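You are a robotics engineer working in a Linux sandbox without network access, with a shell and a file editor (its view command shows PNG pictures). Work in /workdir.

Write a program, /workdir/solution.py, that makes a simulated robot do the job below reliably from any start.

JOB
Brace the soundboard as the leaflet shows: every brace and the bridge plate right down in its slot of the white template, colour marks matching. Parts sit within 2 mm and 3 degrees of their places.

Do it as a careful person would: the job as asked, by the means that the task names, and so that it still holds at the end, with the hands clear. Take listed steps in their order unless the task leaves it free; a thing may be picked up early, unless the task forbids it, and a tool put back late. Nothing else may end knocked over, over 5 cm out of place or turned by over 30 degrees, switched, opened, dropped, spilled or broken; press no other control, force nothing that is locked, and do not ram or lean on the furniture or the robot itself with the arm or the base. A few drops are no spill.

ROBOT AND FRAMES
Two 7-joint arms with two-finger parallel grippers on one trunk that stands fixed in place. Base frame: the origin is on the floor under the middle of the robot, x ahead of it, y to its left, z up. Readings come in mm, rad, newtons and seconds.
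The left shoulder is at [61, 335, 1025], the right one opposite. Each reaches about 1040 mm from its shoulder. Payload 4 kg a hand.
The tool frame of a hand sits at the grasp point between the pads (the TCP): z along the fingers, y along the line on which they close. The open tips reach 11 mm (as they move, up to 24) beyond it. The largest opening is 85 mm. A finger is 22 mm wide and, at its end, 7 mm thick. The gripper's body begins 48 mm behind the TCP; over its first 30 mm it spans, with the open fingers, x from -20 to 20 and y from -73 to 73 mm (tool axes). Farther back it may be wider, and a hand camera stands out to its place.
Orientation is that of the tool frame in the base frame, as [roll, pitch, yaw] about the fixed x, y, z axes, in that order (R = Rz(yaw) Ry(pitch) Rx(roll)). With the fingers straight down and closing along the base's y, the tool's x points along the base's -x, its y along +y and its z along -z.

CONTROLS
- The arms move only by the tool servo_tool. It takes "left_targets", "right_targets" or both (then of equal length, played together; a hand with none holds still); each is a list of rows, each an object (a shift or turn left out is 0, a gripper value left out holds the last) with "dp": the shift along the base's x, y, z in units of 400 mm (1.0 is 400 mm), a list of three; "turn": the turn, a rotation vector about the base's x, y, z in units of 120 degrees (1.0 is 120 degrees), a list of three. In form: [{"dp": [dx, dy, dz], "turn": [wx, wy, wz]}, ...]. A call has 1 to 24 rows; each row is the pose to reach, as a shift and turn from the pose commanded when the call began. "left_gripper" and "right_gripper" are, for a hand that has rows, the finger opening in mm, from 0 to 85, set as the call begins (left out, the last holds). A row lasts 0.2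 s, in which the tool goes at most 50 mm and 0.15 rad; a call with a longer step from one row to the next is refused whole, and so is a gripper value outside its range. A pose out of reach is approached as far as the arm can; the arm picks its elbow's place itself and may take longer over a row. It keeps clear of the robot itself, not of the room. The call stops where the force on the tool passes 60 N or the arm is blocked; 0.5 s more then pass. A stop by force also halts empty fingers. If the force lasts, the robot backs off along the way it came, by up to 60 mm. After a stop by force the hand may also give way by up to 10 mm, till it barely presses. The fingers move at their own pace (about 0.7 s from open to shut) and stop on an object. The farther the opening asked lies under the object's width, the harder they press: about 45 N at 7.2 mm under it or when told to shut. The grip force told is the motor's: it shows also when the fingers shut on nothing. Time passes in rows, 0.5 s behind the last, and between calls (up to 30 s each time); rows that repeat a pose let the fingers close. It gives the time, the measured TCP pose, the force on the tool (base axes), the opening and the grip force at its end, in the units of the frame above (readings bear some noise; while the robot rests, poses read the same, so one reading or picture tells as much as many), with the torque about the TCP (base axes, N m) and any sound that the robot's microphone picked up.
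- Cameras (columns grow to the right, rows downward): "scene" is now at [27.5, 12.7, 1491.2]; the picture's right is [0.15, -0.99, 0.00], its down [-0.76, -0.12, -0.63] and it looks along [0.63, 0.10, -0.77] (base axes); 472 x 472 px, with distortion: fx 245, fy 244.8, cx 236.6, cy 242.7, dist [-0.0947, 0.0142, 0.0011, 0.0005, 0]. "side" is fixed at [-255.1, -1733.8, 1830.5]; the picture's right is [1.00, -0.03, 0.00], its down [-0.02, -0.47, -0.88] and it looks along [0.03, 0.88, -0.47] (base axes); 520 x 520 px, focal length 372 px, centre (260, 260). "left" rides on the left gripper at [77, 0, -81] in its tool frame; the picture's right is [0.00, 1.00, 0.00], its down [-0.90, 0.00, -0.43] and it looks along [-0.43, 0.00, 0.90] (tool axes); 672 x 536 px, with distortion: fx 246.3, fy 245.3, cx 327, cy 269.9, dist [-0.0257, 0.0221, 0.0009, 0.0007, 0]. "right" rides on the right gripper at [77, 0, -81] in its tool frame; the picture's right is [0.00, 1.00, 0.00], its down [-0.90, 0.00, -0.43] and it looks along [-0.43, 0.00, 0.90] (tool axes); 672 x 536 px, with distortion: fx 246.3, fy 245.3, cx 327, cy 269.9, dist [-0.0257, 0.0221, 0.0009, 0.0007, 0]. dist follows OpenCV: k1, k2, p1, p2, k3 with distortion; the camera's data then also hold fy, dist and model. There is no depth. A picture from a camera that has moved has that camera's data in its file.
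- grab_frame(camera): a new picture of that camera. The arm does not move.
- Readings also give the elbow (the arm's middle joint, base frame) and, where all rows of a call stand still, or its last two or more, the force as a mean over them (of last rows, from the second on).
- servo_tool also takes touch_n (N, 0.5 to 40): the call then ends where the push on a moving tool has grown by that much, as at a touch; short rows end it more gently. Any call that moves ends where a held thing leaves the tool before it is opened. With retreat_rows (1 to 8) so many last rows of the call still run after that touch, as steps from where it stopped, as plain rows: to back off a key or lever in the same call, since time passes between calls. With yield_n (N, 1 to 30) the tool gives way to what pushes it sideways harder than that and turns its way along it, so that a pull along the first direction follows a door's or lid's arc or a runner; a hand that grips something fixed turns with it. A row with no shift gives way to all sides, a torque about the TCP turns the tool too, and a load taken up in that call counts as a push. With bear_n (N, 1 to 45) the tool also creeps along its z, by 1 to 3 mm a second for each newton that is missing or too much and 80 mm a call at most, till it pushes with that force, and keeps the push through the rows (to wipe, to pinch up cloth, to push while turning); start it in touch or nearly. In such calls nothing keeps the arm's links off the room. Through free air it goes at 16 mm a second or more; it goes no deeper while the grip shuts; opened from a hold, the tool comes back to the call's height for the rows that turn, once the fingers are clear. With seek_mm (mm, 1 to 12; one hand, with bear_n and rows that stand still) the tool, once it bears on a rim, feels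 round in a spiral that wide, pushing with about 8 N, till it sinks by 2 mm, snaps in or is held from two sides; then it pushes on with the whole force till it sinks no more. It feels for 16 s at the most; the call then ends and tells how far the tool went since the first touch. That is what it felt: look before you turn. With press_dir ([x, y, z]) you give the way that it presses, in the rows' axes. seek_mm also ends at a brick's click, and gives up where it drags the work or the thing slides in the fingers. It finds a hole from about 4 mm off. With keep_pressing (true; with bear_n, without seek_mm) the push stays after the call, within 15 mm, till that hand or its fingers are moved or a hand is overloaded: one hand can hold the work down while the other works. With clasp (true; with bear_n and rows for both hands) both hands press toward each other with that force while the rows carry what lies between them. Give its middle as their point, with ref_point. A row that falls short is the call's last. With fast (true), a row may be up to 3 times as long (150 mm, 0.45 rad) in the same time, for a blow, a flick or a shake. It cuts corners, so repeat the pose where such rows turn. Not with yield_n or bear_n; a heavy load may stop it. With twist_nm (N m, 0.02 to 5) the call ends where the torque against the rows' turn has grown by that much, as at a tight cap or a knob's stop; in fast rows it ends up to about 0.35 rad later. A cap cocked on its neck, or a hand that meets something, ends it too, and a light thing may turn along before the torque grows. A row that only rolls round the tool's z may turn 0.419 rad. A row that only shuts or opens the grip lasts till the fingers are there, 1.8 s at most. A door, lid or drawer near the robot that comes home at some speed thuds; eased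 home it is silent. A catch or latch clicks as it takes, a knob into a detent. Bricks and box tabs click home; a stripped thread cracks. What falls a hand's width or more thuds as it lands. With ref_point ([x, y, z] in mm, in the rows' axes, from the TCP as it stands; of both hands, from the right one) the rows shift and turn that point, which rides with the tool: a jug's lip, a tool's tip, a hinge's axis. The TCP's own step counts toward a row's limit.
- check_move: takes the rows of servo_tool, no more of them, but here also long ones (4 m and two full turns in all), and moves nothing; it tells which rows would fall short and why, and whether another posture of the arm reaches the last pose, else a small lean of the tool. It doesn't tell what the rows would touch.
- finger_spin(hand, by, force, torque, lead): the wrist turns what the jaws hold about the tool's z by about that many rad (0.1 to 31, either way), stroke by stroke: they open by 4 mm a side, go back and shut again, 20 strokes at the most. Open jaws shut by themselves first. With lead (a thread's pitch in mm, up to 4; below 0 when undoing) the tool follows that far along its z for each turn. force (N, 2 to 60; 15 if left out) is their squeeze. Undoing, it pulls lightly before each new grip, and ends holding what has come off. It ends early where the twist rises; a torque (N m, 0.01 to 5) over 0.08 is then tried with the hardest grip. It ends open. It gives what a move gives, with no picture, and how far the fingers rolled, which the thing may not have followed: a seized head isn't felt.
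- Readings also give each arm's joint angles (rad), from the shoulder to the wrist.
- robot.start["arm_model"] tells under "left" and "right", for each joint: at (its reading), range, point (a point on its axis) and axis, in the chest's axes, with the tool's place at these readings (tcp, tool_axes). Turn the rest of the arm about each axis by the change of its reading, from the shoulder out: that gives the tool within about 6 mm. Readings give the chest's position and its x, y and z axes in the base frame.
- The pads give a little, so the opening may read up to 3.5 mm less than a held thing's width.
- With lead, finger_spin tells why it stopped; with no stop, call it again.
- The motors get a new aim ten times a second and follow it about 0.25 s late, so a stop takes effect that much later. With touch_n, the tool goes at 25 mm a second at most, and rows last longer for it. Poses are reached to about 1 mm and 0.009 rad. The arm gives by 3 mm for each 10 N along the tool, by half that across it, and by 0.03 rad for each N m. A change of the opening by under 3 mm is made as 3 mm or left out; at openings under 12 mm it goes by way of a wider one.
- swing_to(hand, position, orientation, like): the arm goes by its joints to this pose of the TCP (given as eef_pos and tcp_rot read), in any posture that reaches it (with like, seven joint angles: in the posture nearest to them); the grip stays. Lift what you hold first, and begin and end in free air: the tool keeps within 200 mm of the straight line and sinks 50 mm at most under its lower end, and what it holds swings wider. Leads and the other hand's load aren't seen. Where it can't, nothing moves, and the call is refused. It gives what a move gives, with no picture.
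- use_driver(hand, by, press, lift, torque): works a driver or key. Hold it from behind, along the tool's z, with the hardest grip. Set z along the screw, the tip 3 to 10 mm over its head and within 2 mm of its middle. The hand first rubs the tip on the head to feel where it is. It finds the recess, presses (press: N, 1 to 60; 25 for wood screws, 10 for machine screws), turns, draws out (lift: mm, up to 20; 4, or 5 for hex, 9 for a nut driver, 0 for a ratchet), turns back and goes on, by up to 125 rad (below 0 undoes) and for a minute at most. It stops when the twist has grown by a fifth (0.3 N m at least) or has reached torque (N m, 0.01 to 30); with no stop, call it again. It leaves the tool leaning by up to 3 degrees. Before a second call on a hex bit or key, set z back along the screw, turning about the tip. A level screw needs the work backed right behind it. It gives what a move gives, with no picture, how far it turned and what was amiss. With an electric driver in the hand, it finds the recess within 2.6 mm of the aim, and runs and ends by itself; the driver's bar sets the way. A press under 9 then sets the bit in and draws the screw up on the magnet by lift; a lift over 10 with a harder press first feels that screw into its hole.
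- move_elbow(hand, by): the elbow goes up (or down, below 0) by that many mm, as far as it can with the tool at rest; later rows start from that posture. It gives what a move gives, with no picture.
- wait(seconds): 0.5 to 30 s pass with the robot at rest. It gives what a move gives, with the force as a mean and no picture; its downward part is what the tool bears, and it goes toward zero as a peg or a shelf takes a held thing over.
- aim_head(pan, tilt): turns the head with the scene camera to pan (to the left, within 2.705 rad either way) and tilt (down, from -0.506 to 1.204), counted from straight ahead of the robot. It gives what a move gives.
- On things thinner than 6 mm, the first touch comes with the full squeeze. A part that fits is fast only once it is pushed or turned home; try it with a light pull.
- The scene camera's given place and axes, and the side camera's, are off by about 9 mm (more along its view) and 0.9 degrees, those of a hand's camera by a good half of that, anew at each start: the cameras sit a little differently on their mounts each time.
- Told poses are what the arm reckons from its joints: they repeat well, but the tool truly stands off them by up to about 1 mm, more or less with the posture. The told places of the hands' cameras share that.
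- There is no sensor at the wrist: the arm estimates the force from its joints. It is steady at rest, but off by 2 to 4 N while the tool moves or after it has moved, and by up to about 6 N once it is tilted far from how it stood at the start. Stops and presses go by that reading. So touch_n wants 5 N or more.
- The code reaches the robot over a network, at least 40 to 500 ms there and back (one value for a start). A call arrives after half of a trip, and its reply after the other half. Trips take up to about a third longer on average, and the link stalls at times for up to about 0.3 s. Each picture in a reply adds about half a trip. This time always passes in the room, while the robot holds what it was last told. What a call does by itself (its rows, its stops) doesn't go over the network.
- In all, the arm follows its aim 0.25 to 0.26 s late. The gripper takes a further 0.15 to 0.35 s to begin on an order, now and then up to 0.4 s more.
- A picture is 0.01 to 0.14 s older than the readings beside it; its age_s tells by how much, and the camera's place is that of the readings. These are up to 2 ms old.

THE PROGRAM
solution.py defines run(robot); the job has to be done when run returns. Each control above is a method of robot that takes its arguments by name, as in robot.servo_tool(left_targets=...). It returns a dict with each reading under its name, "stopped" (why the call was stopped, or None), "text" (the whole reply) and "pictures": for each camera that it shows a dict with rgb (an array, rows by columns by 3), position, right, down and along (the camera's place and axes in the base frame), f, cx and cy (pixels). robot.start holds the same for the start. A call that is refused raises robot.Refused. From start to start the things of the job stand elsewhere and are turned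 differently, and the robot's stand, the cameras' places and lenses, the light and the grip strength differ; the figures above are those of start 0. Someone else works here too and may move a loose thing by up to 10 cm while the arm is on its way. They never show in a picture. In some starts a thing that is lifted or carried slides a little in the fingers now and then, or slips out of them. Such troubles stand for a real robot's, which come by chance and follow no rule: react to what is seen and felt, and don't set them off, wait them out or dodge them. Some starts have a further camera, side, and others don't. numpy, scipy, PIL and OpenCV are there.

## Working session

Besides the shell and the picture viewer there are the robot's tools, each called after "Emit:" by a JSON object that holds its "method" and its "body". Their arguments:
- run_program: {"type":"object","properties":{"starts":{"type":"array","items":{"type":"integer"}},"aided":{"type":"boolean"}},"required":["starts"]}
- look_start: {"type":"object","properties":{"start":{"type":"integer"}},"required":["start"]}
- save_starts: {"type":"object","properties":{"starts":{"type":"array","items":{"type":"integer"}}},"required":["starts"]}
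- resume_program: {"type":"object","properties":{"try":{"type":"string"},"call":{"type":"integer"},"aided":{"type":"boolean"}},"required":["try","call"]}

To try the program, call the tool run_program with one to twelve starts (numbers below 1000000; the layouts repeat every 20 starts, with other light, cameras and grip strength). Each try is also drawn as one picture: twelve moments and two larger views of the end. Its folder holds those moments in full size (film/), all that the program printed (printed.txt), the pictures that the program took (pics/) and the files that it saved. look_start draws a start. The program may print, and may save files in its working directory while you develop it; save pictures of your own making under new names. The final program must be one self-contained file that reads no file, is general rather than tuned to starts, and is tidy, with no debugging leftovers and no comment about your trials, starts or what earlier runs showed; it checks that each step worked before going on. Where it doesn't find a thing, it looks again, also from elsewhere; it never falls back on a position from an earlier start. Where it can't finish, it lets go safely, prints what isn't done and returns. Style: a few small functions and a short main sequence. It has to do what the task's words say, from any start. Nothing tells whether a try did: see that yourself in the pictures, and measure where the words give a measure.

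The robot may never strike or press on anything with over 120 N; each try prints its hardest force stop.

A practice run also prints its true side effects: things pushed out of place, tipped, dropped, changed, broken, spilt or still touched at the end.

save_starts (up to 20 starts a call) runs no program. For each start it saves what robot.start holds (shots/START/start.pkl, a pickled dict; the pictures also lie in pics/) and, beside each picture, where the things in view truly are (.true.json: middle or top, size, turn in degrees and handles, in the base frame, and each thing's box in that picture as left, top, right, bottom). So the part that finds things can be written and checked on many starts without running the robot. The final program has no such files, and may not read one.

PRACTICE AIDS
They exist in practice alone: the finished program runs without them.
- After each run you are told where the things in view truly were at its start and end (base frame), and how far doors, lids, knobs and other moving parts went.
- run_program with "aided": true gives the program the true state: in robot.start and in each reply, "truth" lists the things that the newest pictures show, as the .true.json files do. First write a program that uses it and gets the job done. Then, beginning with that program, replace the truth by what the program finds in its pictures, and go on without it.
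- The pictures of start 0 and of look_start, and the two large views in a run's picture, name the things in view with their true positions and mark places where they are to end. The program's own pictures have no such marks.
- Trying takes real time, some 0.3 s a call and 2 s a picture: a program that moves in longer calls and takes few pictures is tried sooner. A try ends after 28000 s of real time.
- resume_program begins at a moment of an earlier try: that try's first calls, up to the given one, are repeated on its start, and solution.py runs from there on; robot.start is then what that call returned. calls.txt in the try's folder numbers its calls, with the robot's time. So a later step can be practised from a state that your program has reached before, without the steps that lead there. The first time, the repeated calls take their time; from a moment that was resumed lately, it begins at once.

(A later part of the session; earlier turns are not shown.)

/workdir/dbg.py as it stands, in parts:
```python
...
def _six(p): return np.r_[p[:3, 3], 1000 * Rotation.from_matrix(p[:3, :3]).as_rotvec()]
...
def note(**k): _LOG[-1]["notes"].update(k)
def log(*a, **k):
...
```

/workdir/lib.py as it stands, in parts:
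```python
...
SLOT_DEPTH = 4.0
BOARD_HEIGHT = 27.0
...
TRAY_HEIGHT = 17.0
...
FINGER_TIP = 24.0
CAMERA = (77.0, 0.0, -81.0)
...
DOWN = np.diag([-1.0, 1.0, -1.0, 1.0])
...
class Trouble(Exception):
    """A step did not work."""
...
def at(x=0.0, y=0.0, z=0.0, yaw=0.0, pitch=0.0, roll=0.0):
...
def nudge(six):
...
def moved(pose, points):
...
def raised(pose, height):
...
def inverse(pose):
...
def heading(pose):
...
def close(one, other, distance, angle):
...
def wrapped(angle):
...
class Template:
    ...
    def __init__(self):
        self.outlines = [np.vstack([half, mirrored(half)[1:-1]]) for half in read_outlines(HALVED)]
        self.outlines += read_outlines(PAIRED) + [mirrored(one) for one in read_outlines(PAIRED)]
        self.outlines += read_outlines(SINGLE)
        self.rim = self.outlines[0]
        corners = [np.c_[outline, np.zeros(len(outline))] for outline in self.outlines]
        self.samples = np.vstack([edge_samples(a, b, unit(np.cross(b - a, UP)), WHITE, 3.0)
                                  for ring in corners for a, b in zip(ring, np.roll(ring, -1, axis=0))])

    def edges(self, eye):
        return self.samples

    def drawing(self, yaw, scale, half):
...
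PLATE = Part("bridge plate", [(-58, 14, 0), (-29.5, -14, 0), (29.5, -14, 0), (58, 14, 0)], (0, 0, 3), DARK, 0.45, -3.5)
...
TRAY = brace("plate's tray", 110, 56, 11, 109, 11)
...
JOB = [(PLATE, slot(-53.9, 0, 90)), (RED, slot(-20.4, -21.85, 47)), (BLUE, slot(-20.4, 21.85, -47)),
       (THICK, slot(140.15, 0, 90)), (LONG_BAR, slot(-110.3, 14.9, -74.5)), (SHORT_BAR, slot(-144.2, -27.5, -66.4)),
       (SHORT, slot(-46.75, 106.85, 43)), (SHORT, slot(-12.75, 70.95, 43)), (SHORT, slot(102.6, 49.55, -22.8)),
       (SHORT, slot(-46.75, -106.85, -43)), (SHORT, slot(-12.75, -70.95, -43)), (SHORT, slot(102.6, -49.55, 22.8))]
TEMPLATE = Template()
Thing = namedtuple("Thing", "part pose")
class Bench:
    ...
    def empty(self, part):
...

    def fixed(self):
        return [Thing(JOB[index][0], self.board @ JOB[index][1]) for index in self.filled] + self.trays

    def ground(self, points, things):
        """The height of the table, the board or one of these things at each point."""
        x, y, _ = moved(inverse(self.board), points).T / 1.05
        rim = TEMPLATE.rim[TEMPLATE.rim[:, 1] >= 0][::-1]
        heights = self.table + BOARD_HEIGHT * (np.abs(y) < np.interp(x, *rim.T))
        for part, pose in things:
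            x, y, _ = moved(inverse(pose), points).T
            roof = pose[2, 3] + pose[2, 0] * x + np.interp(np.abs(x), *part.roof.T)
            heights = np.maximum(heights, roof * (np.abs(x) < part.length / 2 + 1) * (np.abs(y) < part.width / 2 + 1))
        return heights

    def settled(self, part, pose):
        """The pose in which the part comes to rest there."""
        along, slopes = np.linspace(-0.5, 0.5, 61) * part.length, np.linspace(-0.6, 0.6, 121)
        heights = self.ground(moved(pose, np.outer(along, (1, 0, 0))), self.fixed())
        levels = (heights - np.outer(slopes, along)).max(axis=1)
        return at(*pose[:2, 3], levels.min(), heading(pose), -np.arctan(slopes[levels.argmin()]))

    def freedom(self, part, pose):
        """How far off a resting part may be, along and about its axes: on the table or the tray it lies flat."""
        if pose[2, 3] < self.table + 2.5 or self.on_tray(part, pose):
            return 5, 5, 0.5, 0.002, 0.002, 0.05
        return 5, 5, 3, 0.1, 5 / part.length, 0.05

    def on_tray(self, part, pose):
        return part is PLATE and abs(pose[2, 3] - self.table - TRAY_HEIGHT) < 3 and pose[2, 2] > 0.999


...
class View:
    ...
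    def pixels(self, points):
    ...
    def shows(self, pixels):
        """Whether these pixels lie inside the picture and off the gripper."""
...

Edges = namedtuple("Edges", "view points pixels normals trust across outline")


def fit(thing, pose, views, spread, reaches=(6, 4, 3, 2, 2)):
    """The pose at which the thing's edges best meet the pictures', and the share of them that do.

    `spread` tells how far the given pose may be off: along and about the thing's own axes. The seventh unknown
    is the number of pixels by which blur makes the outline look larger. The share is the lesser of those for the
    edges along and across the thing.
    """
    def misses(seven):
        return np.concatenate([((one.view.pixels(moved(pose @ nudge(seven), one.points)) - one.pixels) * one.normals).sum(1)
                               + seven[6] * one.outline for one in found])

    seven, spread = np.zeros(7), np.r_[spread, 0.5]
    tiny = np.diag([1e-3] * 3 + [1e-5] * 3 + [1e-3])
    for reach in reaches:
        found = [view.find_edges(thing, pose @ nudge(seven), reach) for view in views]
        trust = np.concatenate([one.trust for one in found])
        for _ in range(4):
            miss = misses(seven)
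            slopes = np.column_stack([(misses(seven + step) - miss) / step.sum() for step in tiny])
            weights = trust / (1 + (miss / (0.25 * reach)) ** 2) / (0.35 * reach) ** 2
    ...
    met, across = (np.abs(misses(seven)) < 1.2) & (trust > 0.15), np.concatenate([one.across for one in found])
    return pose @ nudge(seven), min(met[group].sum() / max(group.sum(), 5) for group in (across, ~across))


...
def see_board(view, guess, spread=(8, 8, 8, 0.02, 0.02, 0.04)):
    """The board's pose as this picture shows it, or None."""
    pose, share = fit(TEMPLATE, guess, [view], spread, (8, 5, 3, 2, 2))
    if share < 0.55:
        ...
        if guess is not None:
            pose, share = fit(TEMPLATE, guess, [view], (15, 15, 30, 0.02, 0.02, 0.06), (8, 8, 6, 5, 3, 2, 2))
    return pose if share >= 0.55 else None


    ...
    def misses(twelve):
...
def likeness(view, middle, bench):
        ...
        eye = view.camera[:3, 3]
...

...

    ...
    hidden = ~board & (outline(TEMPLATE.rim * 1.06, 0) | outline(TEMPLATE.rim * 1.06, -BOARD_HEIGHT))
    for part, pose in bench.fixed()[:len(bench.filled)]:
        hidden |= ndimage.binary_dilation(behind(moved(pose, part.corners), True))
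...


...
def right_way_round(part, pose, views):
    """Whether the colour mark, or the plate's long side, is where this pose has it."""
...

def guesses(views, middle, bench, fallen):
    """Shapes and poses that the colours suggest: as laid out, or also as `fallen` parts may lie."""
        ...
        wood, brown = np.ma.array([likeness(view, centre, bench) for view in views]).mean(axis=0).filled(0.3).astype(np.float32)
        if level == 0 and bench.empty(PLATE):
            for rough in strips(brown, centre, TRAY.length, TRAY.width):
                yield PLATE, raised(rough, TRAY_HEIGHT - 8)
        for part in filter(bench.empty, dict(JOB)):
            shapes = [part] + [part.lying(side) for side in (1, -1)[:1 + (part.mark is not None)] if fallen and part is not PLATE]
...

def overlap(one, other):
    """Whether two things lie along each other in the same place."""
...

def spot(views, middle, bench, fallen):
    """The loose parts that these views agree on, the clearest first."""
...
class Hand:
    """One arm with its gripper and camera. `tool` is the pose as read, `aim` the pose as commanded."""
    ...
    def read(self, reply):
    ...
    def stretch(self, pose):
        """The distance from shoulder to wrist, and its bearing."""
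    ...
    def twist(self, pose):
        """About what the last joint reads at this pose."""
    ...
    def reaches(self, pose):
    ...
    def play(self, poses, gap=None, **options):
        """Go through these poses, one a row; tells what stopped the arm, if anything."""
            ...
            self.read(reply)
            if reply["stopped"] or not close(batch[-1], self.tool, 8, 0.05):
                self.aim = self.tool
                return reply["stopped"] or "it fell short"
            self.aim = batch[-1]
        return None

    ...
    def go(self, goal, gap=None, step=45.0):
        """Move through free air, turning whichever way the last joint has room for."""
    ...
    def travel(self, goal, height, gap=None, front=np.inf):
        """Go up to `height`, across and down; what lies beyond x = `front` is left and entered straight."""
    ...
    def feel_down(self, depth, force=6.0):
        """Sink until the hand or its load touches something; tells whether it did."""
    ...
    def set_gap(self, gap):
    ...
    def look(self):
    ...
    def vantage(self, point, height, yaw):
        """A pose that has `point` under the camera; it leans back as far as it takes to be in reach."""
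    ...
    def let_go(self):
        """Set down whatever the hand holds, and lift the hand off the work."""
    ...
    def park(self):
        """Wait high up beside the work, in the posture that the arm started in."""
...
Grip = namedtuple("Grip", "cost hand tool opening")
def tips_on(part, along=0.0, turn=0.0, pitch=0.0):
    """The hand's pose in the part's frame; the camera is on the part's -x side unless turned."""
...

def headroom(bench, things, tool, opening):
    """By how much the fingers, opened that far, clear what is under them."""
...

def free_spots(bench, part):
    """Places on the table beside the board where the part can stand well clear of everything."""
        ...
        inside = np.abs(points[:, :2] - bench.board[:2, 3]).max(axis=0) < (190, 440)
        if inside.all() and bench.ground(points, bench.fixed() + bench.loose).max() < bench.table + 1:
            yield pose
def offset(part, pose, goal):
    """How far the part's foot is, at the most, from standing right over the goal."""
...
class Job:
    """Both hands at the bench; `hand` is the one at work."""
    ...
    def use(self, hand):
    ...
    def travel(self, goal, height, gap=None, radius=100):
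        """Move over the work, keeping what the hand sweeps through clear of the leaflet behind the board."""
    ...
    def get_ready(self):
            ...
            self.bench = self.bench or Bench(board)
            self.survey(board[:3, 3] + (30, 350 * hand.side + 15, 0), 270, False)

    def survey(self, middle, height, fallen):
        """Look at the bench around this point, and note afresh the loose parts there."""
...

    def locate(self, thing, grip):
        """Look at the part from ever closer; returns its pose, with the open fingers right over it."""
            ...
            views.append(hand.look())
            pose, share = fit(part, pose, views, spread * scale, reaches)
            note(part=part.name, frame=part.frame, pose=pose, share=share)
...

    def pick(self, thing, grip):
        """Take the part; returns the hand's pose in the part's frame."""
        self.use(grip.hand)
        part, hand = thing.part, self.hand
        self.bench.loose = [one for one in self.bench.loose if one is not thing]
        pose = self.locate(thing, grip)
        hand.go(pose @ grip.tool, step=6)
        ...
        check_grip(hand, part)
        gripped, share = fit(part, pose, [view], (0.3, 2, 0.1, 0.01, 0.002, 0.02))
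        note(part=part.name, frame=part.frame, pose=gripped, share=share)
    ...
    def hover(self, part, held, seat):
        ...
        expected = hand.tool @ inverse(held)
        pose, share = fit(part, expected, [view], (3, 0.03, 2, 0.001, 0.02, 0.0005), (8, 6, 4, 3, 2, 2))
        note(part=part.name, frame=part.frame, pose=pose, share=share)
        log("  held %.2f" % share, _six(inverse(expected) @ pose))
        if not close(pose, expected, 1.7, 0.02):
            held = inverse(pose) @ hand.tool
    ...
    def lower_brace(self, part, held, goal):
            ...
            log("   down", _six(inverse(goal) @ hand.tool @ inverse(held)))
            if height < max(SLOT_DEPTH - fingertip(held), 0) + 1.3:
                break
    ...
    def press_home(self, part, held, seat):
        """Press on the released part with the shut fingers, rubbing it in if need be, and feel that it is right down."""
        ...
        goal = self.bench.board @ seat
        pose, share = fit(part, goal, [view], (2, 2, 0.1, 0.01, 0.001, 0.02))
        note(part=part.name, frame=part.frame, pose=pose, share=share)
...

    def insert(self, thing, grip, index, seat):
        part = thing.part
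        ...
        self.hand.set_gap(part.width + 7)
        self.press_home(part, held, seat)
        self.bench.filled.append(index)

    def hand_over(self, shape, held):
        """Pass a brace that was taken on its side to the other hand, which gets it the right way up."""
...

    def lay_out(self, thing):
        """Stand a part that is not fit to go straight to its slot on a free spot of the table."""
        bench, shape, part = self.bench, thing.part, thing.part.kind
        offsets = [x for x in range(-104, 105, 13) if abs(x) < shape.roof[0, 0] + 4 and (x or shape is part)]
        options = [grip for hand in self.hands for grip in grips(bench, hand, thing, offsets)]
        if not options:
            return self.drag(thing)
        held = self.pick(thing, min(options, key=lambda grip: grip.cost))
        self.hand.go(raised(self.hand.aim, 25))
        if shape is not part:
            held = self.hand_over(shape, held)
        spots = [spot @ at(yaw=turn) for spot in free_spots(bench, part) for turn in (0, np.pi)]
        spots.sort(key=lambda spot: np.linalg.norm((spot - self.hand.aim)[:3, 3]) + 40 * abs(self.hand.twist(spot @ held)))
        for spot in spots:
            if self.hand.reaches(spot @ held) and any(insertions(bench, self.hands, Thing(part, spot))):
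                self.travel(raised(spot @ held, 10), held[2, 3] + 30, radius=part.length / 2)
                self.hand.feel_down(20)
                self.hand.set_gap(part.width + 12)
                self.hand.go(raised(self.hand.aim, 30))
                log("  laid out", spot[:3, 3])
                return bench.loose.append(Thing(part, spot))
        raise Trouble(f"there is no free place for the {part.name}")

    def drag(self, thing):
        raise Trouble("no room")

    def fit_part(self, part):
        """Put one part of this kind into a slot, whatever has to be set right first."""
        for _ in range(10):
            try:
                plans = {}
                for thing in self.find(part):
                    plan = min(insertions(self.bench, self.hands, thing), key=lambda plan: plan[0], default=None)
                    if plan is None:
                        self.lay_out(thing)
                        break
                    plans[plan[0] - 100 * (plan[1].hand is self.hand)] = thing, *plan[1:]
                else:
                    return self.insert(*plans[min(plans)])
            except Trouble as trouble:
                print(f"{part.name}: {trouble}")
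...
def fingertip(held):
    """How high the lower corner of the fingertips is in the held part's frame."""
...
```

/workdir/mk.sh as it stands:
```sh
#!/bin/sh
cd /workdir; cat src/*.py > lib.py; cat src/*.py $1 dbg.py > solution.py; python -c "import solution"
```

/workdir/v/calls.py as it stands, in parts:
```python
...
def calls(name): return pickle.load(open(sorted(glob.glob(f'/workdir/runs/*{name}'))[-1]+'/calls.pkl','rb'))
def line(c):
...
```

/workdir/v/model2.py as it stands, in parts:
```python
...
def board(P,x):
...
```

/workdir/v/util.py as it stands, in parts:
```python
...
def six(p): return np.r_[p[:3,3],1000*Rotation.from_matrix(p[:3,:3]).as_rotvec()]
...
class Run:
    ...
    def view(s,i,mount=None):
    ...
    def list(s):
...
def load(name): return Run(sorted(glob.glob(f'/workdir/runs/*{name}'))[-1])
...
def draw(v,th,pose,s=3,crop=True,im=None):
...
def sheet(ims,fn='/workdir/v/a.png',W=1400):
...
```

```bash
cd /workdir && python - <<'E'
def sub(f,*pairs):
    s=open(f).read()
    for a,b in pairs:
        assert s.count(a)==1,(f,a,s.count(a)); s=s.replace(a,b)
    open(f,'w').write(s)
def between(f,a,b,new):
    s=open(f).read(); i=s.index(a); j=s.index(b,i) if b else len(s); open(f,'w').write(s[:i]+new+s[j:])
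open('ed.py','w').write('''def sub(f,*pairs):
    s=open(f).read()
    for a,b in pairs:
        assert s.count(a)==1,(f,a,s.count(a)); s=s.replace(a,b)
    open(f,'w').write(s)
def between(f,a,b,new):
    s=open(f).read(); i=s.index(a); j=s.index(b,i) if b else len(s); open(f,'w').write(s[:i]+new+s[j:])
G,V,D,H,S,J=['/workdir/src/'+n+'.py' for n in ('10_geometry','20_vision','30_detect','40_hand','50_setup','60_job')]
''')
G,V,D,H,S,J=['/workdir/src/'+n+'.py' for n in ('10_geometry','20_vision','30_detect','40_hand','50_setup','60_job')]
sub(G,('''                                  for ring in corners for a, b in zip(ring, np.roll(ring, -1, axis=0))])
''','''                                  for ring in corners for a, b in zip(ring, np.roll(ring, -1, axis=0))])
        relief = cv2.fillPoly(np.zeros((500, 500)), [np.int32(self.rim * 1.05 + 250)], BOARD_HEIGHT)
        cv2.fillPoly(relief, [np.int32(window + 250) for window in self.outlines[1:]], BOARD_HEIGHT - SLOT_DEPTH)
        self.relief = cv2.dilate(relief, np.ones((3, 3)))
'''),('''        x, y, _ = moved(inverse(self.board), points).T / 1.05
        rim = TEMPLATE.rim[TEMPLATE.rim[:, 1] >= 0][::-1]
        heights = self.table + BOARD_HEIGHT * (np.abs(y) < np.interp(x, *rim.T))
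''','''        x, y, _ = np.int32(moved(inverse(self.board), points).T + 250).clip(0, 499)
        heights = self.table + TEMPLATE.relief[y, x]
'''),('''        if pose[2, 3] < self.table + 2.5 or self.on_tray(part, pose):''','''        if self.on_table(pose) or self.on_tray(part, pose):'''),
('''    def on_tray(''','''    def on_table(self, pose):
        return pose[2, 3] < self.table + 2.5

    def on_tray('''),
('''    def fixed(self):
        return [Thing(JOB[index][0], self.board @ JOB[index][1]) for index in self.filled] + self.trays
''','''    def seats(self, part):
        """The empty slots' numbers, each with the ways round that the part may go in."""
        turns = (0, np.pi) if part.mark is None and part is not PLATE else (0,)
        return [(index, JOB[index][1] @ at(yaw=turn)) for index in self.empty(part) for turn in turns]

    def placed(self):
        return [Thing(JOB[index][0], self.board @ JOB[index][1]) for index in self.filled]

    def things(self):
        return self.placed() + self.trays + self.loose
'''),
('def ground(self, points, things):','def ground(self, points, but=None):'),
('"""The height of the table, the board or one of these things at each point."""','"""The height of the table, the board or any thing `but` that one at each point."""'),
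('        for part, pose in things:','        for part, pose in (thing for thing in self.things() if thing is not but):'),
('(1, 0, 0))), self.fixed())','(1, 0, 0))))'))
sub(V,('''"""The pose at which the thing's edges best meet the pictures', and the share of them that do.''','''"""The pose at which the thing's edges best meet the pictures', the share of them that do, and how exactly.'''),
('''    return pose @ nudge(seven), min(met[group].sum() / max(group.sum(), 5) for group in (across, ~across))''',
'''    share = min(met[group].sum() / max(group.sum(), 5) for group in (across, ~across))
    return Fit(pose @ nudge(seven), share, trust @ np.exp(-1.4 * misses(seven) ** 2) / max(len(trust), 1))'''),
('trust across outline")\n','trust across outline")\nFit = namedtuple("Fit", "pose share exactness")\n'),
('pose, share = fit(TEMPLATE, guess, [view], spread','pose, share, _ = fit(TEMPLATE, guess, [view], spread'),
('pose, share = fit(TEMPLATE, guess, [view], (15','pose, share, _ = fit(TEMPLATE, guess, [view], (15'))
sub(D,('bench.fixed()[:len(bench.filled)]','bench.placed()'),('def guesses(views, middle, bench, fallen)','def guesses(views, middle, bench, kinds, fallen)'),
('if level == 0 and bench.empty(PLATE):','if level == 0 and PLATE in kinds:'),('for part in filter(bench.empty, dict(JOB)):','for part in kinds:'))
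between(D,'def spot(',None,'''def spot(views, middle, bench, kinds, fallen):
    """Parts of these kinds, not known so far, that the views agree on; the clearest first."""
    found, things = [], []
    for part, rough in guesses(views, middle, bench, kinds, fallen):
        whole = any(view.shows(view.pixels(moved(rough, part.corners))).all() for view in views)
        for guess in (rough, rough @ at(yaw=np.pi)):
            if whole and abs(guess[1, 3] - bench.board[1, 3]) < 560 and right_way_round(part, guess, views):
                pose, share, exactness = fit(part, guess, views, bench.freedom(part, guess))
                if share > part.clear:
                    found.append((share + exactness, Thing(part, pose)))
    for _, thing in sorted(found, key=lambda one: -one[0]):
        if not any(overlap(thing, other) for other in things + bench.loose):
            things.append(thing)
    return things
''')
sub(H,('''            if reply["stopped"] or not close(batch[-1], self.tool, 8, 0.05):
                self.aim = self.tool
                return reply["stopped"] or "it fell short"
            self.aim = batch[-1]
''','''            self.aim = self.tool if reply["stopped"] else batch[-1]
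            if reply["stopped"] or not close(self.aim, self.tool, 8, 0.05):
                return reply["stopped"] or "it fell short"
'''),('''        self.aim = self.tool
        if self.squeeze''','''        self.play(self.path(self.tool, wrapped(heading(self.tool) - heading(self.aim)), 45))
        if self.squeeze'''))

between(J,'def headroom(','def free_spots(','''def fingertip(tool):
    """How high the lower corner of the fingertips is."""
    return moved(tool, [(-11, 0, FINGER_TIP), (11, 0, FINGER_TIP)])[:, 2].min()


def headroom(bench, thing, tool, opening):
    """By how much the fingers, opened that far around the thing, clear whatever else is under them."""
    outside = (0, 0), (3.5, 0), (7, 0), (11, 10), (16, 22)
    points = moved(tool, [(x, side * (opening / 2 + y), FINGER_TIP - back)
                          for x, side, (y, back) in product((-11, -5.5, 0, 5.5, 11), (1, -1), outside)])
    return (points[:, 2] - bench.ground(points, thing)).min()


def approaches(bench, hands, thing, offsets=(0,)):
    """The ways in which a hand reaches the part, at these offsets along it; upright and clear of the leaflet is best."""
    for hand, along, turn, pitch in product(hands, offsets, (0, np.pi), np.radians(np.arange(-40, 46, 5))):
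        tool = tips_on(thing.part, along, turn, pitch)
        if hand.reaches(thing.pose @ tool):
            ahead = moved(thing.pose @ tool, CAMERA)[0] - bench.board[0, 3]
            cost = 400 * abs(pitch) + 3 * max(ahead - 130, 0) + abs(along) + 0.5 * hand.stretch(thing.pose @ tool)[0]
            yield Grip(cost, hand, tool, 0)


def grips(bench, hands, thing, offsets=(0,)):
    """The approaches that leave room for the open fingers, lifted as far as that takes."""
    part, pose = thing
    for (cost, hand, tool, _), slack in product(approaches(bench, hands, thing, offsets), (12, 6)):
        lift = max(0.6 - headroom(bench, thing, pose @ tool, part.width + slack), 0)
        if part.bite + lift < part.height - 1.8:
            yield Grip(cost + 30 * lift + 60 * (slack < 12), hand, raised(tool, lift), part.width + slack)


def insertions(bench, hands, thing):
    """The ways to take a part that stands properly straight to an empty slot: cost, grip, slot number and seat."""
    part = thing.part
    if part is PLATE or part is part.kind and bench.on_table(thing.pose):
        for grip, (index, seat) in product(grips(bench, hands, thing), bench.seats(part)):
            camera, other = moved(grip.tool, CAMERA), hands[grip.hand is hands[0]]
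            if grip.hand.reaches(bench.board @ seat @ grip.tool) and (part.mark is None or camera[0] < 0):
                outside = np.linalg.norm(moved(seat, camera)[:2])
                yield grip.cost + 0.3 * outside - 0.4 * other.stretch(bench.board @ seat @ DOWN)[0], grip, index, seat


def cheapest(options):
    return min(options, key=lambda option: option[0], default=None)


def roomier(bench, thing):
    """The nearest pose to which the part can slide and where the fingers have room for it."""
    part, pose = thing
    foot = np.array(list(product(np.linspace(-0.5, 0.5, 15) * part.length, (-part.width / 2, part.width / 2), [0])))
    for x, y in sorted(product(range(-48, 49, 4), repeat=2), key=lambda shift: np.hypot(shift[0], 2 * shift[1])):
        way = np.vstack([moved(pose, foot + np.array([x, y, 0]) * share) for share in (0.5, 0.75, 1)])
        if (bench.ground(way, thing) < way[:, 2] + 3).all():
            if min(headroom(bench, thing, pose @ at(x, y) @ tips_on(part, along), part.width + 14) for along in (-13, 13)) > -2:
                return pose @ at(x, y)
    raise Trouble(f"there is no room to grip the {part.name}")


''')
sub(J,('bench.ground(points, bench.fixed() + bench.loose)','bench.ground(points)'),
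('            self.survey(board[:3, 3] + (30, 350 * hand.side + 15, 0), 270, False)\n','            self.bench.loose += self.survey(dict(JOB), board[:3, 3] + (30, 350 * hand.side + 15, 0), 270, False)\n'))
between(J,'    def survey(','    def locate(','''    def survey(self, kinds, middle, height, fallen=True):
        """Look at the bench around this point for parts of these kinds that are not known so far."""
        bench = self.bench
        middle = np.array([min(middle[0], bench.board[0, 3] + 110), middle[1], bench.table])
        self.use(min(self.hands, key=lambda hand: np.linalg.norm(middle - hand.shoulder) - 100 * (hand is self.hand)))
        hand, views = self.hand, []
        for ahead, aside in ((50, 20), (-50, 20), (0, -50))[:2 + fallen]:
            self.travel(hand.vantage(middle + (ahead, aside * hand.side, 0), height, np.pi / 2 * hand.side), 120, gap=0)
            views.append(hand.look())
        things = spot(views, middle, bench, kinds, fallen)
        note(things=[(t.part.name, t.part.frame, t.pose) for t in things], middle=middle, board=bench.board, filled=list(bench.filled), trays=[t.pose for t in bench.trays], loose=[(t.part.name, t.part.frame, t.pose) for t in bench.loose], kinds=[k.name for k in kinds])
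        log("survey", hand.name, middle, [(t.part.name[:7] + "" + "~" * (t.part is not t.part.kind), *t.pose[:3, 3].round().astype(int).tolist()) for t in things] if fallen else len(things))
        bench.trays = [Thing(TRAY, raised(pose, -TRAY_HEIGHT)) for part, pose in things if bench.on_tray(part, pose)] or bench.trays
        return things

    def find(self, part):
        """The loose parts of this kind. Missing ones are searched for, first where the hand was last."""
        def known():
            return [thing for thing in bench.loose if thing.part.kind is part]

        bench = self.bench
        areas = [(self.hand.tool[:3, 3], 210), (bench.board[:3, 3], 240)]
        areas += [(bench.board[:3, 3] + (x, y * side, 0), height) for x, y, height in ((30, 350, 270), (-90, 230, 200))
                  for side in (self.hand.side, -self.hand.side)]
        while areas and (missing := len(bench.empty(part)) - len(known())) > 0:
            for _, pose in self.survey([part], *areas.pop(0))[:missing]:
                bench.loose += [one for one in self.survey([part], pose[:3, 3], 160) if close(one.pose, pose, 30, 4)][:1]
        if not known():
            raise Trouble(f"the {part.name} was not found")
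        return known()

''')
sub(J,('pose, share = fit(part, pose, views, spread * scale','pose, share, _ = fit(part, pose, views, spread * scale'),
('gripped, share = fit','gripped, share, _ = fit'),('pose, share = fit(part, goal, [view]','pose, share, _ = fit(part, goal, [view]'),
('pose, share = fit(part, expected, [view], (3, 0.03, 2, 0.001, 0.02, 0.0005)','pose, share, _ = fit(part, expected, [view], (1, 0.03, 2, 0.001, 0.004, 0.0005)'),
('        if not close(pose, expected, 1.7, 0.02):','        if share > part.clear and (pose - expected)[2, 3] < -1.5:'),
('if height < max(SLOT_DEPTH - fingertip(held), 0) + 1.3:','if height < 2.0:'),
('        self.use(grip.hand)\n        part, hand = thing.part, self.hand\n        self.bench.loose = [one for one in self.bench.loose if one is not thing]\n','        part, hand = thing.part, self.take_up(thing, grip)\n'),
('    def pick(self','''    def take_up(self, thing, grip):
        """Begin to work on this part: from here on it is not known where it is. Returns the hand."""
        self.use(grip.hand)
        self.bench.loose = [one for one in self.bench.loose if one is not thing]
        return grip.hand

    def pick(self'''))
between(J,'    def lay_out(',None,'''    def lay_out(self, thing):
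        """Stand a part that is not fit to go straight to its slot on a free spot of the table."""
        bench, shape, part = self.bench, thing.part, thing.part.kind
        offsets = [x for x in range(-104, 105, 13) if abs(x) < shape.roof[0, 0] + 4 and (x or shape is part)]
        grip = cheapest(grips(bench, self.hands, thing, offsets))
        if grip is None:
            return self.drag(thing, roomier(bench, thing))
        held = self.pick(thing, grip)
        self.hand.go(raised(self.hand.aim, 25))
        if shape is not part:
            held = self.hand_over(shape, held)
        spots = [spot @ at(yaw=turn) for spot in free_spots(bench, part) for turn in (0, np.pi)]
        spots.sort(key=lambda spot: np.linalg.norm((spot - self.hand.aim)[:3, 3]) + 40 * abs(self.hand.twist(spot @ held)))
        for spot in spots:
            if self.hand.reaches(spot @ held) and any(insertions(bench, self.hands, Thing(part, spot))):
                self.travel(raised(spot @ held, 10), held[2, 3] + 30, radius=part.length / 2)
                self.hand.feel_down(20)
                self.hand.set_gap(part.width + 12)
                self.hand.go(raised(self.hand.aim, 30))
                log("  laid out", spot[:3, 3])
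                return bench.loose.append(Thing(part, spot))
        raise Trouble(f"there is no free place for the {part.name}")

    def drag(self, thing, goal):
        """Slide the part toward `goal` under the shut fingertips; returns how the hand stood to it."""
        (part, pose), grip = thing, cheapest(approaches(self.bench, self.hands, thing))
        if grip is None:
            raise Trouble(f"the {part.name} is out of reach")
        hand, turn = self.take_up(thing, grip), wrapped(heading(goal) - heading(pose))
        log("  drag", _six(inverse(pose) @ goal))
        self.travel(raised(pose @ grip.tool, part.height - part.bite + 12), 70, gap=0)
        hand.feel_down(20)
        hand.play(hand.path(at(*goal[:2, 3], -2, turn) @ at(*-pose[:2, 3]) @ hand.aim, turn, 2))
        hand.go(raised(hand.aim, 20))
        return grip.tool

    def work_on(self, part, patient):
        """Take the next step toward filling a slot for this kind of part; returns the slot's number once it is filled."""
        bench, plans = self.bench, []
        for thing in self.find(part):
            for index, seat in bench.seats(part):
                if patient and thing.part is part and offset(part, thing.pose, bench.board @ seat) < (5 if part is PLATE else 2):
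                    self.press_home(part, self.drag(thing, bench.board @ seat), seat)
                    return index
            plan = cheapest(insertions(bench, self.hands, thing))
            if plan is None:
                return self.lay_out(thing)
            plans.append((plan[0] - 100 * (plan[1].hand is self.hand), thing, *plan[1:]))
        _, thing, grip, index, seat = cheapest(plans)
        self.insert(thing, grip, seat)
        return index

    def fit_part(self, part):
        """Put one part of this kind into a slot, setting right whatever goes wrong on the way."""
        for attempt in range(12):
            try:
                index = self.work_on(part, attempt % 2 == 1)
                if index is not None:
                    return self.bench.filled.append(index)
            except Trouble as trouble:
                print(f"{part.name}: {trouble}"[:90])
                log("TROUBLE", trouble)
                self.hand.let_go()
        raise Trouble(f"the {part.name} would not go in")


def check_grip(hand, part):
    if not -2.5 < hand.gap - part.width < 1.5:
        raise Trouble(f"the {part.name} is not between the fingers")


def run(robot):
    job = Job(robot)
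    job.get_ready()
    for part, _ in JOB:
        job.fit_part(part)
    for hand in job.hands:
        hand.park()
''')
sub(J,('def insert(self, thing, grip, index, seat)','def insert(self, thing, grip, seat)'),('        self.press_home(part, held, seat)\n        self.bench.filled.append(index)\n','        self.press_home(part, held, seat)\n'))
E
cat > sab.py <<'E'


import random as _random
_SAB = dict(p=0.55, left=5, lying=0.5)
_go = Hand.go
def _go2(self, goal, gap=None, step=45.0):
    f = _sys._getframe(1); tags = []
    while f: tags.append(f.f_code.co_name); f = f.f_back
    far = np.linalg.norm((goal - self.aim)[:2, 3]) > 100
    if "hover" in tags and far and _SAB["left"] > 0 and _random.random() < _SAB["p"]:
        _SAB["left"] -= 1
        share = _random.uniform(0.05, 0.9); width = self.gap
        turn = wrapped(heading(goal) - heading(self.aim))
        if abs(turn) < 1.6:
            path = self.path(goal, turn, 20); k = int(share * len(path))
            self.play(path[:k + 1])
            if _random.random() < _SAB["lying"] and width < 20:
                _go(self, raised(self.aim, 12) @ at(roll=_random.choice((-.62, .62))))
                self.set_gap(width + 10); _go(self, raised(path[k], 15))
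            else:
                self.play(path[k:k + 4], width + 10)
            self.set_gap(width - 4)
            raise Trouble("SABOTAGE")
        _SAB["left"] += 1
    return _go(self, goal, gap, step)
Hand.go = _go2
E
./mk.sh sab.py
```

```text
(no output)
```

Emit:
{"method": "run_program", "body": {"starts": [41,46,55], "aided": true}}

```text
start 41: the program ran to its end; ended at 239 s after 130 calls; force stops 0; side effects: none; picture: runs/020_start41/film.png
truly, at the start (base frame, mm): red-marked cross brace middle [488.0, 330.0, 747.0], turned 4.0 degrees; blue-marked cross brace middle [444.0, -172.0, 747.0], turned -7.0 degrees; thick upper brace middle [397.0, -218.0, 748.0], turned 1.0 degrees; long tone bar middle [406.0, 384.0, 747.0], turned 10.0 degrees; short tone bar middle [357.0, 471.0, 747.0], turned -34.0 degrees; short brace middle [588.0, 389.0, 745.0], turned -128.0 degrees; short brace middle [541.0, 439.0, 745.0], turned 20.0 degrees; short brace middle [475.0, 445.0, 745.0], turned 48.0 degrees; short brace middle [389.0, -252.0, 745.0], turned -18.0 degrees; short brace middle [378.0, -324.0, 745.0], turned -20.0 degrees; short brace middle [505.0, -303.0, 745.0], turned 21.0 degrees; rosewood bridge plate middle [626.0, -268.0, 759.0], turned -2.0 degrees; spruce soundboard middle [452.0, 91.0, 754.0], turned -90.0 degrees; wing nut middle [457.0, 722.0, 759.0], turned -48.0 degrees; wing nut middle [502.0, 722.0, 759.0], turned -48.0 degrees; brass locating pin middle [550.0, 752.0, 766.0], turned -90.0 degrees
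truly, at the end (base frame, mm): red-marked cross brace middle [488.0, 330.0, 747.0], turned 4.0 degrees; blue-marked cross brace middle [444.0, -172.0, 747.0], turned -7.0 degrees; thick upper brace middle [397.0, -218.0, 748.0], turned 1.0 degrees; long tone bar middle [406.0, 384.0, 747.0], turned 10.0 degrees; short tone bar middle [357.0, 471.0, 747.0], turned -34.0 degrees; short brace middle [588.0, 389.0, 745.0], turned -128.0 degrees; short brace middle [541.0, 439.0, 745.0], turned 20.0 degrees; short brace middle [475.0, 445.0, 745.0], turned 48.0 degrees; short brace middle [389.0, -252.0, 745.0], turned -18.0 degrees; short brace middle [378.0, -324.0, 745.0], turned -20.0 degrees; short brace middle [505.0, -303.0, 745.0], turned 21.0 degrees; rosewood bridge plate middle [462.0, 78.0, 769.0], turned -77.0 degrees; wing nut middle [457.0, 722.0, 759.0], turned -48.0 degrees; wing nut middle [502.0, 722.0, 759.0], turned -48.0 degrees; wing nut middle [457.0, 780.0, 759.0], turned -70.0 degrees; brass locating pin middle [550.0, 752.0, 766.0], turned -90.0 degrees
bridge plate: SABOTAGE
bridge plate: the right arm stopped: it fell short
bridge plate: the right arm stopped: it fell short
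bridge plate: the right arm stopped: it fell short
bridge plate: the right arm stopped: it fell short
bridge plate: the right arm stopped: it fell short
bridge plate: the right arm stopped: it fell short
bridge plate: the right arm stopped: it fell short
bridge plate: the right arm stopped: it fell short
bridge plate: the right arm stopped: it fell short
bridge plate: the right arm stopped: it fell short
bridge plate: the right arm stopped: it fell short
Traceback (most recent call last):
  File "solution.py", line 1126, in run
    try: _run(_Proxy(robot))
         ~~~~^^^^^^^^^^^^^^^
  File "solution.py", line 1058, in run
    job.fit_part(part)
    ~~~~~~~~~~~~^^^^^^
  File "solution.py", line 1046, in fit_part
    raise Trouble(f"the {part.name} would not go in")
<run_path>.Trouble: the bridge plate would not go in

start 46: the program ran to its end; ended at 81 s after 46 calls; force stops 0; side effects: none; picture: runs/020_start46/film.png
truly, at the start (base frame, mm): red-marked cross brace middle [583.0, 300.0, 747.0], turned 6.0 degrees; blue-marked cross brace middle [592.0, -198.0, 747.0], turned 4.0 degrees; thick upper brace middle [536.0, -282.0, 748.0], turned 2.0 degrees; long tone bar middle [527.0, 402.0, 747.0], turned -177.0 degrees; short tone bar middle [591.0, 491.0, 747.0], turned -123.0 degrees; short brace middle [671.0, 348.0, 745.0], turned -1.0 degrees; short brace middle [820.0, 377.0, 745.0], turned 41.0 degrees; short brace middle [731.0, 429.0, 745.0], turned -138.0 degrees; short brace middle [511.0, -349.0, 745.0], turned -37.0 degrees; short brace middle [470.0, -391.0, 745.0], turned -10.0 degrees; short brace middle [606.0, -366.0, 745.0], turned 19.0 degrees; rosewood bridge plate middle [714.0, -308.0, 759.0], turned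 30.0 degrees; spruce soundboard middle [602.0, 41.0, 754.0], turned -90.0 degrees; wing nut middle [607.0, 672.0, 759.0], turned -48.0 degrees; wing nut middle [652.0, 672.0, 759.0], turned -48.0 degrees
truly, at the end (base frame, mm): red-marked cross brace middle [583.0, 300.0, 747.0], turned 6.0 degrees; blue-marked cross brace middle [592.0, -198.0, 747.0], turned 4.0 degrees; thick upper brace middle [536.0, -282.0, 748.0], turned 2.0 degrees; long tone bar middle [527.0, 402.0, 747.0], turned -177.0 degrees; short tone bar middle [591.0, 491.0, 747.0], turned -123.0 degrees; short brace middle [671.0, 348.0, 745.0], turned -1.0 degrees; short brace middle [820.0, 377.0, 745.0], turned 41.0 degrees; short brace middle [731.0, 429.0, 745.0], turned -138.0 degrees; short brace middle [511.0, -349.0, 745.0], turned -37.0 degrees; short brace middle [470.0, -391.0, 745.0], turned -10.0 degrees; short brace middle [606.0, -366.0, 745.0], turned 19.0 degrees; rosewood bridge plate middle [714.0, -308.0, 759.0], turned 30.0 degrees; spruce soundboard middle [602.0, 41.0, 754.0], turned -90.0 degrees; bridge plate rest middle [714.0, -308.0, 748.0], turned -60.0 degrees; leaflet middle [943.0, 121.0, 873.0], turned -97.0 degrees; blue fret eraser middle [697.0, -680.0, 752.0], turned -97.0 degrees
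Traceback (most recent call last):
  File "solution.py", line 1126, in run
    try: _run(_Proxy(robot))
         ~~~~^^^^^^^^^^^^^^^
  File "solution.py", line 1056, in run
    job.get_ready()
    ~~~~~~~~~~~~~^^
  File "solution.py", line 796, in get_ready
    board = calibrate(hand, self.bench.board if self.bench else find_board(hand))
  File "solution.py", line 675, in calibrate
    hand.mount, board = solve_mount(views, boards, False)
                        ~~~~~~~~~~~^^^^^^^^^^^^^^^^^^^^^^
  File "solution.py", line 421, in solve_mount
    raise Trouble("the views of the board disagree")
<run_path>.Trouble: the views of the board disagree

start 55: the program ran to its end; ended at 1236 s after 838 calls; force stops 0; side effects: none; picture: runs/020_start55/film.png
truly, at the start (base frame, mm): red-marked cross brace middle [560.0, 246.0, 747.0], turned 9.0 degrees; blue-marked cross brace middle [510.0, -276.0, 747.0], turned 1.0 degrees; thick upper brace middle [467.0, -329.0, 748.0], turned 0.0 degrees; long tone bar middle [325.0, 317.0, 747.0], turned -88.0 degrees; short tone bar middle [452.0, 383.0, 747.0], turned -69.0 degrees; short brace middle [529.0, 309.0, 745.0], turned -20.0 degrees; short brace middle [603.0, 364.0, 745.0], turned -6.0 degrees; short brace middle [596.0, 452.0, 745.0], turned 31.0 degrees; short brace middle [381.0, -363.0, 745.0], turned -14.0 degrees; short brace middle [358.0, -432.0, 745.0], turned -2.0 degrees; short brace middle [479.0, -394.0, 745.0], turned 12.0 degrees; rosewood bridge plate middle [614.0, -365.0, 759.0], turned -9.0 degrees; spruce soundboard middle [502.0, -9.0, 754.0], turned -90.0 degrees; wing nut middle [507.0, 622.0, 759.0], turned -48.0 degrees; leaflet middle [827.0, -99.0, 873.0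], turned -98.0 degrees; wing nut middle [552.0, 622.0, 759.0], turned -48.0 degrees
truly, at the end (base frame, mm): red-marked cross brace middle [480.0, 2.0, 770.0], turned -43.0 degrees; blue-marked cross brace middle [515.0, -126.0, 771.0], turned -168.0 degrees; thick upper brace middle [467.0, -329.0, 748.0], turned 0.0 degrees; long tone bar middle [325.0, 317.0, 747.0], turned -88.0 degrees; short tone bar middle [452.0, 383.0, 747.0], turned -69.0 degrees; short brace middle [529.0, 309.0, 745.0], turned -20.0 degrees; short brace middle [603.0, 364.0, 745.0], turned -6.0 degrees; short brace middle [596.0, 452.0, 745.0], turned 31.0 degrees; short brace middle [381.0, -363.0, 745.0], turned -14.0 degrees; short brace middle [358.0, -432.0, 745.0], turned -2.0 degrees; short brace middle [479.0, -394.0, 745.0], turned 12.0 degrees; rosewood bridge plate middle [501.0, 36.0, 764.0], turned -90.0 degrees; wing nut middle [507.0, 622.0, 759.0], turned -48.0 degrees; wing nut middle [507.0, 680.0, 759.0], turned -70.0 degrees; wing nut middle [552.0, 622.0, 759.0], turned -48.0 degrees; wing nut middle [552.0, 680.0, 759.0], turned -70.0 degrees
bridge plate: the right arm stopped: stopped in row 9 (right hand): the held thing left th
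bridge plate: the bridge plate was not found
blue cross brace: the blue cross brace is not right down in its slot
blue cross brace: the blue cross brace is not right down in its slot
blue cross brace: SABOTAGE
blue cross brace: SABOTAGE
blue cross brace: the blue cross brace was not found
blue cross brace: the blue cross brace was not found
blue cross brace: the blue cross brace was not found
blue cross brace: the blue cross brace was not found
blue cross brace: the blue cross brace was not found
blue cross brace: the blue cross brace was not found
Traceback (most recent call last):
  File "solution.py", line 1126, in run
    try: _run(_Proxy(robot))
         ~~~~^^^^^^^^^^^^^^^
  File "solution.py", line 1058, in run
    job.fit_part(part)
    ~~~~~~~~~~~~^^^^^^
  File "solution.py", line 1046, in fit_part
    raise Trouble(f"the {part.name} would not go in")
<run_path>.Trouble: the blue cross brace would not go in
```

```bash
cd /workdir/v; cut -c1-170 ../runs/020_start55/log.txt | head -64; python - <<'E'
from calls import *
C=calls('020_start41')
k=[i for i,c in enumerate(C) if 'let_go' in c['tags']][0]
for c in C[k-1:k+9]: print(line(c)[:210], [l for l in c['reply'].get('text','').split('\n') if 'reach' in l])
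E
```

```text
survey right [ 531.33 -353.23  739.78] 6
survey left [531.55 347.23 739.78] 6
  see 0.71 [-0.4  -0.14  0.03  0.01 -0.01  1.65]  see 0.79 [ 0.5  -0.1   0.18  0.02 -0.13  1.13]
  bridge plate right grip 0.82 z 756.5 gap 27.9 F 20 [  0.09   0.17 -20.42] [  0.67   0.36  -0.19   7.69   6.53 -13.93]
TROUBLE the right arm stopped: stopped in row 9 (right hand): the held thing left the tool; the commanded pose is now the measured one
survey right [513.5  -34.5  739.78] [('bridge ', 516, -62, 766)]
survey right [516.29 -62.32 739.78] []
survey right [501.33 -18.23 739.78] [('bridge ', 516, -62, 767)]
survey right [516.46 -62.39 739.78] []
survey right [ 531.33 -368.23  739.78] []
survey left [531.33 331.77 739.78] []
survey right [ 411.33 -248.23  739.78] []
survey left [411.33 211.77 739.78] []
TROUBLE the bridge plate was not found
survey left [412.1  212.7  739.78] []
survey left [501.33 -18.23 739.78] [('bridge ', 517, -62, 768)]
survey left [516.62 -61.96 739.78] [('bridge ', 516, -61, 768)]
  see 0.95 [ 0.55 -0.23 -1.41 40.01 18.13 -1.04]  see 0.94 [ 0.81 -0.26 -0.79 27.81 16.07  3.16]
  bridge plate right grip 0.95 z 767.0 gap 27.9 F 20 [ 0.23 -0.1  -2.7 ] [-0.19  0.01  0.03 -1.23  2.77  2.52]
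  held 1.00 [-0.69  0.01  0.85 -0.03  0.31 -0.06]
   plate [-0.12  0.12  5.55  3.4   1.96 -1.96]
  released 0.82 [ 1.05  0.12  0.02 -1.9  -0.07 -4.77] felt -0.36
  see 1.00 [ 0.43  0.5  -0.   -0.21  0.48 -1.09]  see 1.00 [ 0.35  0.58 -0.   -0.2   0.46 -1.31]
  red cross brace left grip 1.00 z 740.4 gap 8.1 F 7 [ 0.15  0.66 -5.95] [ 0.23 -0.16  0.68  0.03  0.41  0.82]
  held 1.00 [ 0.01 -0.02  0.01  0.1   2.97 -0.22]
   down [-0.19  0.07  1.92 -0.13  0.5  -3.56]
  released 0.99 [-0.17 -0.18 -0.01 -2.31  0.38 -4.19] felt -0.67
  see 0.88 [ 0.31 -0.32 -0.12 -0.02  0.74 -1.19]  see 0.89 [ 0.62 -0.31  0.07 -0.02  0.78 -0.79]
  blue cross brace right grip 0.79 z 740.1 gap 8.1 F 8 [-0.21  0.12 -2.89] [ 0.03  0.04 -0.47  0.63  1.39 -1.01]
  held 0.79 [ 0.05 -0.04  0.35  0.65 -2.84 -0.02]
   down [-1.08  0.32  1.33 -4.83  6.78 -3.36]
  released 0.31 [-1.5   0.25  0.01 -1.4  -0.08 -0.86] felt 5.30
TROUBLE the blue cross brace is not right down in its slot
survey right [523.7    2.2  739.78] [('blue cr', 524, 2, 769)]
survey right [523.82   2.45 739.78] [('blue cr', 524, 3, 769)]
  drag [ 0.41 -0.04 -6.21 24.81 37.03  1.19]
  released 0.50 [-0.81  0.85  0.01 -2.38  0.05  3.43] felt 5.43
TROUBLE the blue cross brace is not right down in its slot
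survey left [522.8    2.9  739.78] [('blue cr', 523, 2, 770)]
survey left [523.28   2.3  739.78] [('blue cr', 523, 2, 770)]
  see 0.88 [-0.46  0.94 -2.11 40.11  1.52  1.25]  see 0.88 [-0.52  1.01 -2.03 54.2   0.85  0.85]
  blue cross brace right grip 0.79 z 768.4 gap 8.1 F 8 [ 0.27 -0.03  0.05] [ 0.5   0.04 -0.37 -1.98 -1.36  1.12]
  laid out [ 501.89 -257.83  739.78]
  see 0.88 [-0.08 -0.23  0.    0.05 -0.14  2.95]  see 0.89 [-0.07 -0.14  0.16  0.06 -0.47  2.66]
  blue cross brace right grip 0.80 z 739.9 gap 8.1 F 9 [ 0.06  0.5  -0.95] [-0.1  -0.02 -0.14 -3.53 -2.31 -2.3 ]
TROUBLE SABOTAGE
survey right [ 511.1  -147.5   739.78] [('blue cr', 505, -127, 768)]
survey right [ 504.97 -126.89  739.78] [('blue cr', 505, -127, 768)]
  see 0.90 [ 0.25 -0.25  0.22 -2.69  2.01  0.33]  see 0.89 [  0.33  -0.31   0.32 -12.97   0.29  -0.81]
  blue cross brace right grip 0.80 z 768.4 gap 8.1 F 8 [-0.08  0.6  -6.42] [-0.63  0.01 -0.08 -4.21 -0.89 -0.37]
  laid out [ 501.89 -257.83  739.78]
  see 0.88 [ 0.14  0.41 -0.05  0.06 -0.01 -4.37]  see 0.89 [ 0.08  0.35  0.02  0.04 -0.42 -4.39]
  blue cross brace right grip 0.79 z 739.8 gap 8.1 F 9 [ 0.3  -0.44 -0.95] [ 0.7   0.05  0.12 -0.64  3.53 -0.34]
TROUBLE SABOTAGE
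survey right [ 514.5  -109.2   739.78] []
survey right [501.89 -17.83 739.78] []
survey right [ 531.89 -367.83  739.78] []
survey left [531.89 332.17 739.78] []
survey right [ 411.89 -247.83  739.78] []
survey left [411.89 212.17 739.78] []
TROUBLE the blue cross brace was not found
survey left [411.   213.7  739.78] []
survey left [501.89 -17.83 739.78] []
survey left [531.89 332.17 739.78] []
83 servo r 1 set_gap/travel/travel/hover t=165.8 [458.7, 98.8, 806.9] gap 23.9 F 0.1 q [1.391, 1.435, 1.691, 1.311, -1.466, 1.721, -3.061] None []
84 wait r 0 let_go/fit_part/run/run t=167.4 [458.7, 98.8, 806.9] gap 23.9 F 0.2 q [1.391, 1.435, 1.691, 1.311, -1.466, 1.721, -3.061] None []
85 servo r 2 let_go/fit_part/run/run t=168.8 [465.1, 62.1, 806.8] gap 23.9 F 0.0 q [1.377, 1.431, 1.696, 1.412, -1.452, 1.714, -2.805] None []
86 servo r 3 let_go/fit_part/run/run t=170.4 [465.3, 61.7, 846.3] gap 23.9 F 0.1 q [1.37, 1.374, 1.735, 1.375, -1.405, 1.765, -2.82] None []
87 servo r 1 go/travel/travel/survey t=171.6 [465.3, 61.5, 887.3] gap 23.9 F 0.0 q [1.365, 1.274, 1.705, 1.33, -1.309, 1.765, -2.848] None []
88 wait r 0 let_go/fit_part/run/run t=173.1 [465.3, 61.5, 886.7] gap 23.9 F 0.1 q [1.365, 1.276, 1.705, 1.33, -1.311, 1.765, -2.848] None []
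89 servo r 2 let_go/fit_part/run/run t=174.4 [472.1, 24.1, 886.4] gap 23.9 F 0.0 q [1.346, 1.25, 1.693, 1.422, -1.271, 1.73, -2.597] None []
90 servo r 3 let_go/fit_part/run/run t=176.0 [471.7, 24.2, 926.1] gap 23.9 F 0.1 q [1.339, 1.183, 1.707, 1.363, -1.213, 1.772, -2.63] None []
91 servo r 20 go/travel/travel/survey t=181.1 [507.5, -42.0, 941.2] gap 0.0 F 33.5 q [1.18, 0.897, 1.299, 1.374, -0.859, 1.489, 0.12] None []
92 wait r 0 let_go/fit_part/run/run t=182.6 [507.6, -42.1, 940.9] gap 0.0 F 32.6 q [1.182, 0.899, 1.3, 1.375, -0.859, 1.489, 0.117] None []
```

```bash
cd /workdir/v; python - <<'E'
from util import *
r=load('020_start46'); r.list(); ims=[]
b=at(602,32.5,767.2,-np.pi/2)
for i in range(len(r.log)-4,len(r.log)):
    v=r.view(i); s=see_board(v,b); print(six(s),fit(TEMPLATE,s,[v],(1,1,1,.01,.01,.01))[1:]); ims.append(cv2.resize(draw(v,TEMPLATE,s,1,False),None,fx=.52,fy=.52,interpolation=cv2.INTER_AREA))
sheet(ims)
E
```

```text
0 006_right.png ['find_board', 'get_ready', 'run', 'run'] [ 477.7   25.  1030.4] -17 0.0 []
1 010_right.png ['calibrate', 'get_ready', 'run', 'run'] [ 608.2 -129.7  932. ] -34 0.0 []
2 015_right.png ['calibrate', 'get_ready', 'run', 'run'] [612.2 -51.9 932.3] 85 0.0 []
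3 019_right.png ['calibrate', 'get_ready', 'run', 'run'] [468.   41.  931.8] 165 0.0 []
4 023_right.png ['calibrate', 'get_ready', 'run', 'run'] [584.9  93.1 932. ] -115 0.0 []
5 028_right.png ['calibrate', 'get_ready', 'run', 'run'] [602.3  54.7 791.7] -90 0.0 []
6 035_right.png ['survey', 'get_ready', 'run', 'run'] [ 682.5 -372.5 1010.7] -90 0.0 []
7 040_right.png ['survey', 'get_ready', 'run', 'run'] [ 582.4 -372.3 1010.6] -90 0.0 ['things', 'middle', 'board', 'filled', 'trays', 'loose', 'kinds']
8 045_left.png ['calibrate', 'get_ready', 'run', 'run'] [603.3 190.8 932.3] 34 0.0 []
9 050_left.png ['calibrate', 'get_ready', 'run', 'run'] [606.5 112.5 932.6] -85 0.0 []
10 054_left.png ['calibrate', 'get_ready', 'run', 'run'] [463.9  19.9 932.5] -165 0.0 []
11 058_left.png ['calibrate', 'get_ready', 'run', 'run'] [581.4 -31.6 932.3] 115 0.0 []
[  604.73    40.85   757.15     0.81     3.7  -1573.97] (np.float64(0.9986842105263158), np.float64(0.9460916406070073))
[  606.46    24.89   756.86     3.87     4.83 -1573.72] (np.float64(1.0), np.float64(0.9633504767696608))
[  594.69    25.16   757.38     7.15     0.57 -1573.7 ] (np.float64(0.9844851904090268), np.float64(0.9446862144455827))
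[  594.04    37.84   756.56     0.78     1.66 -1574.95] (np.float64(1.0), np.float64(0.9583502849408111))
```

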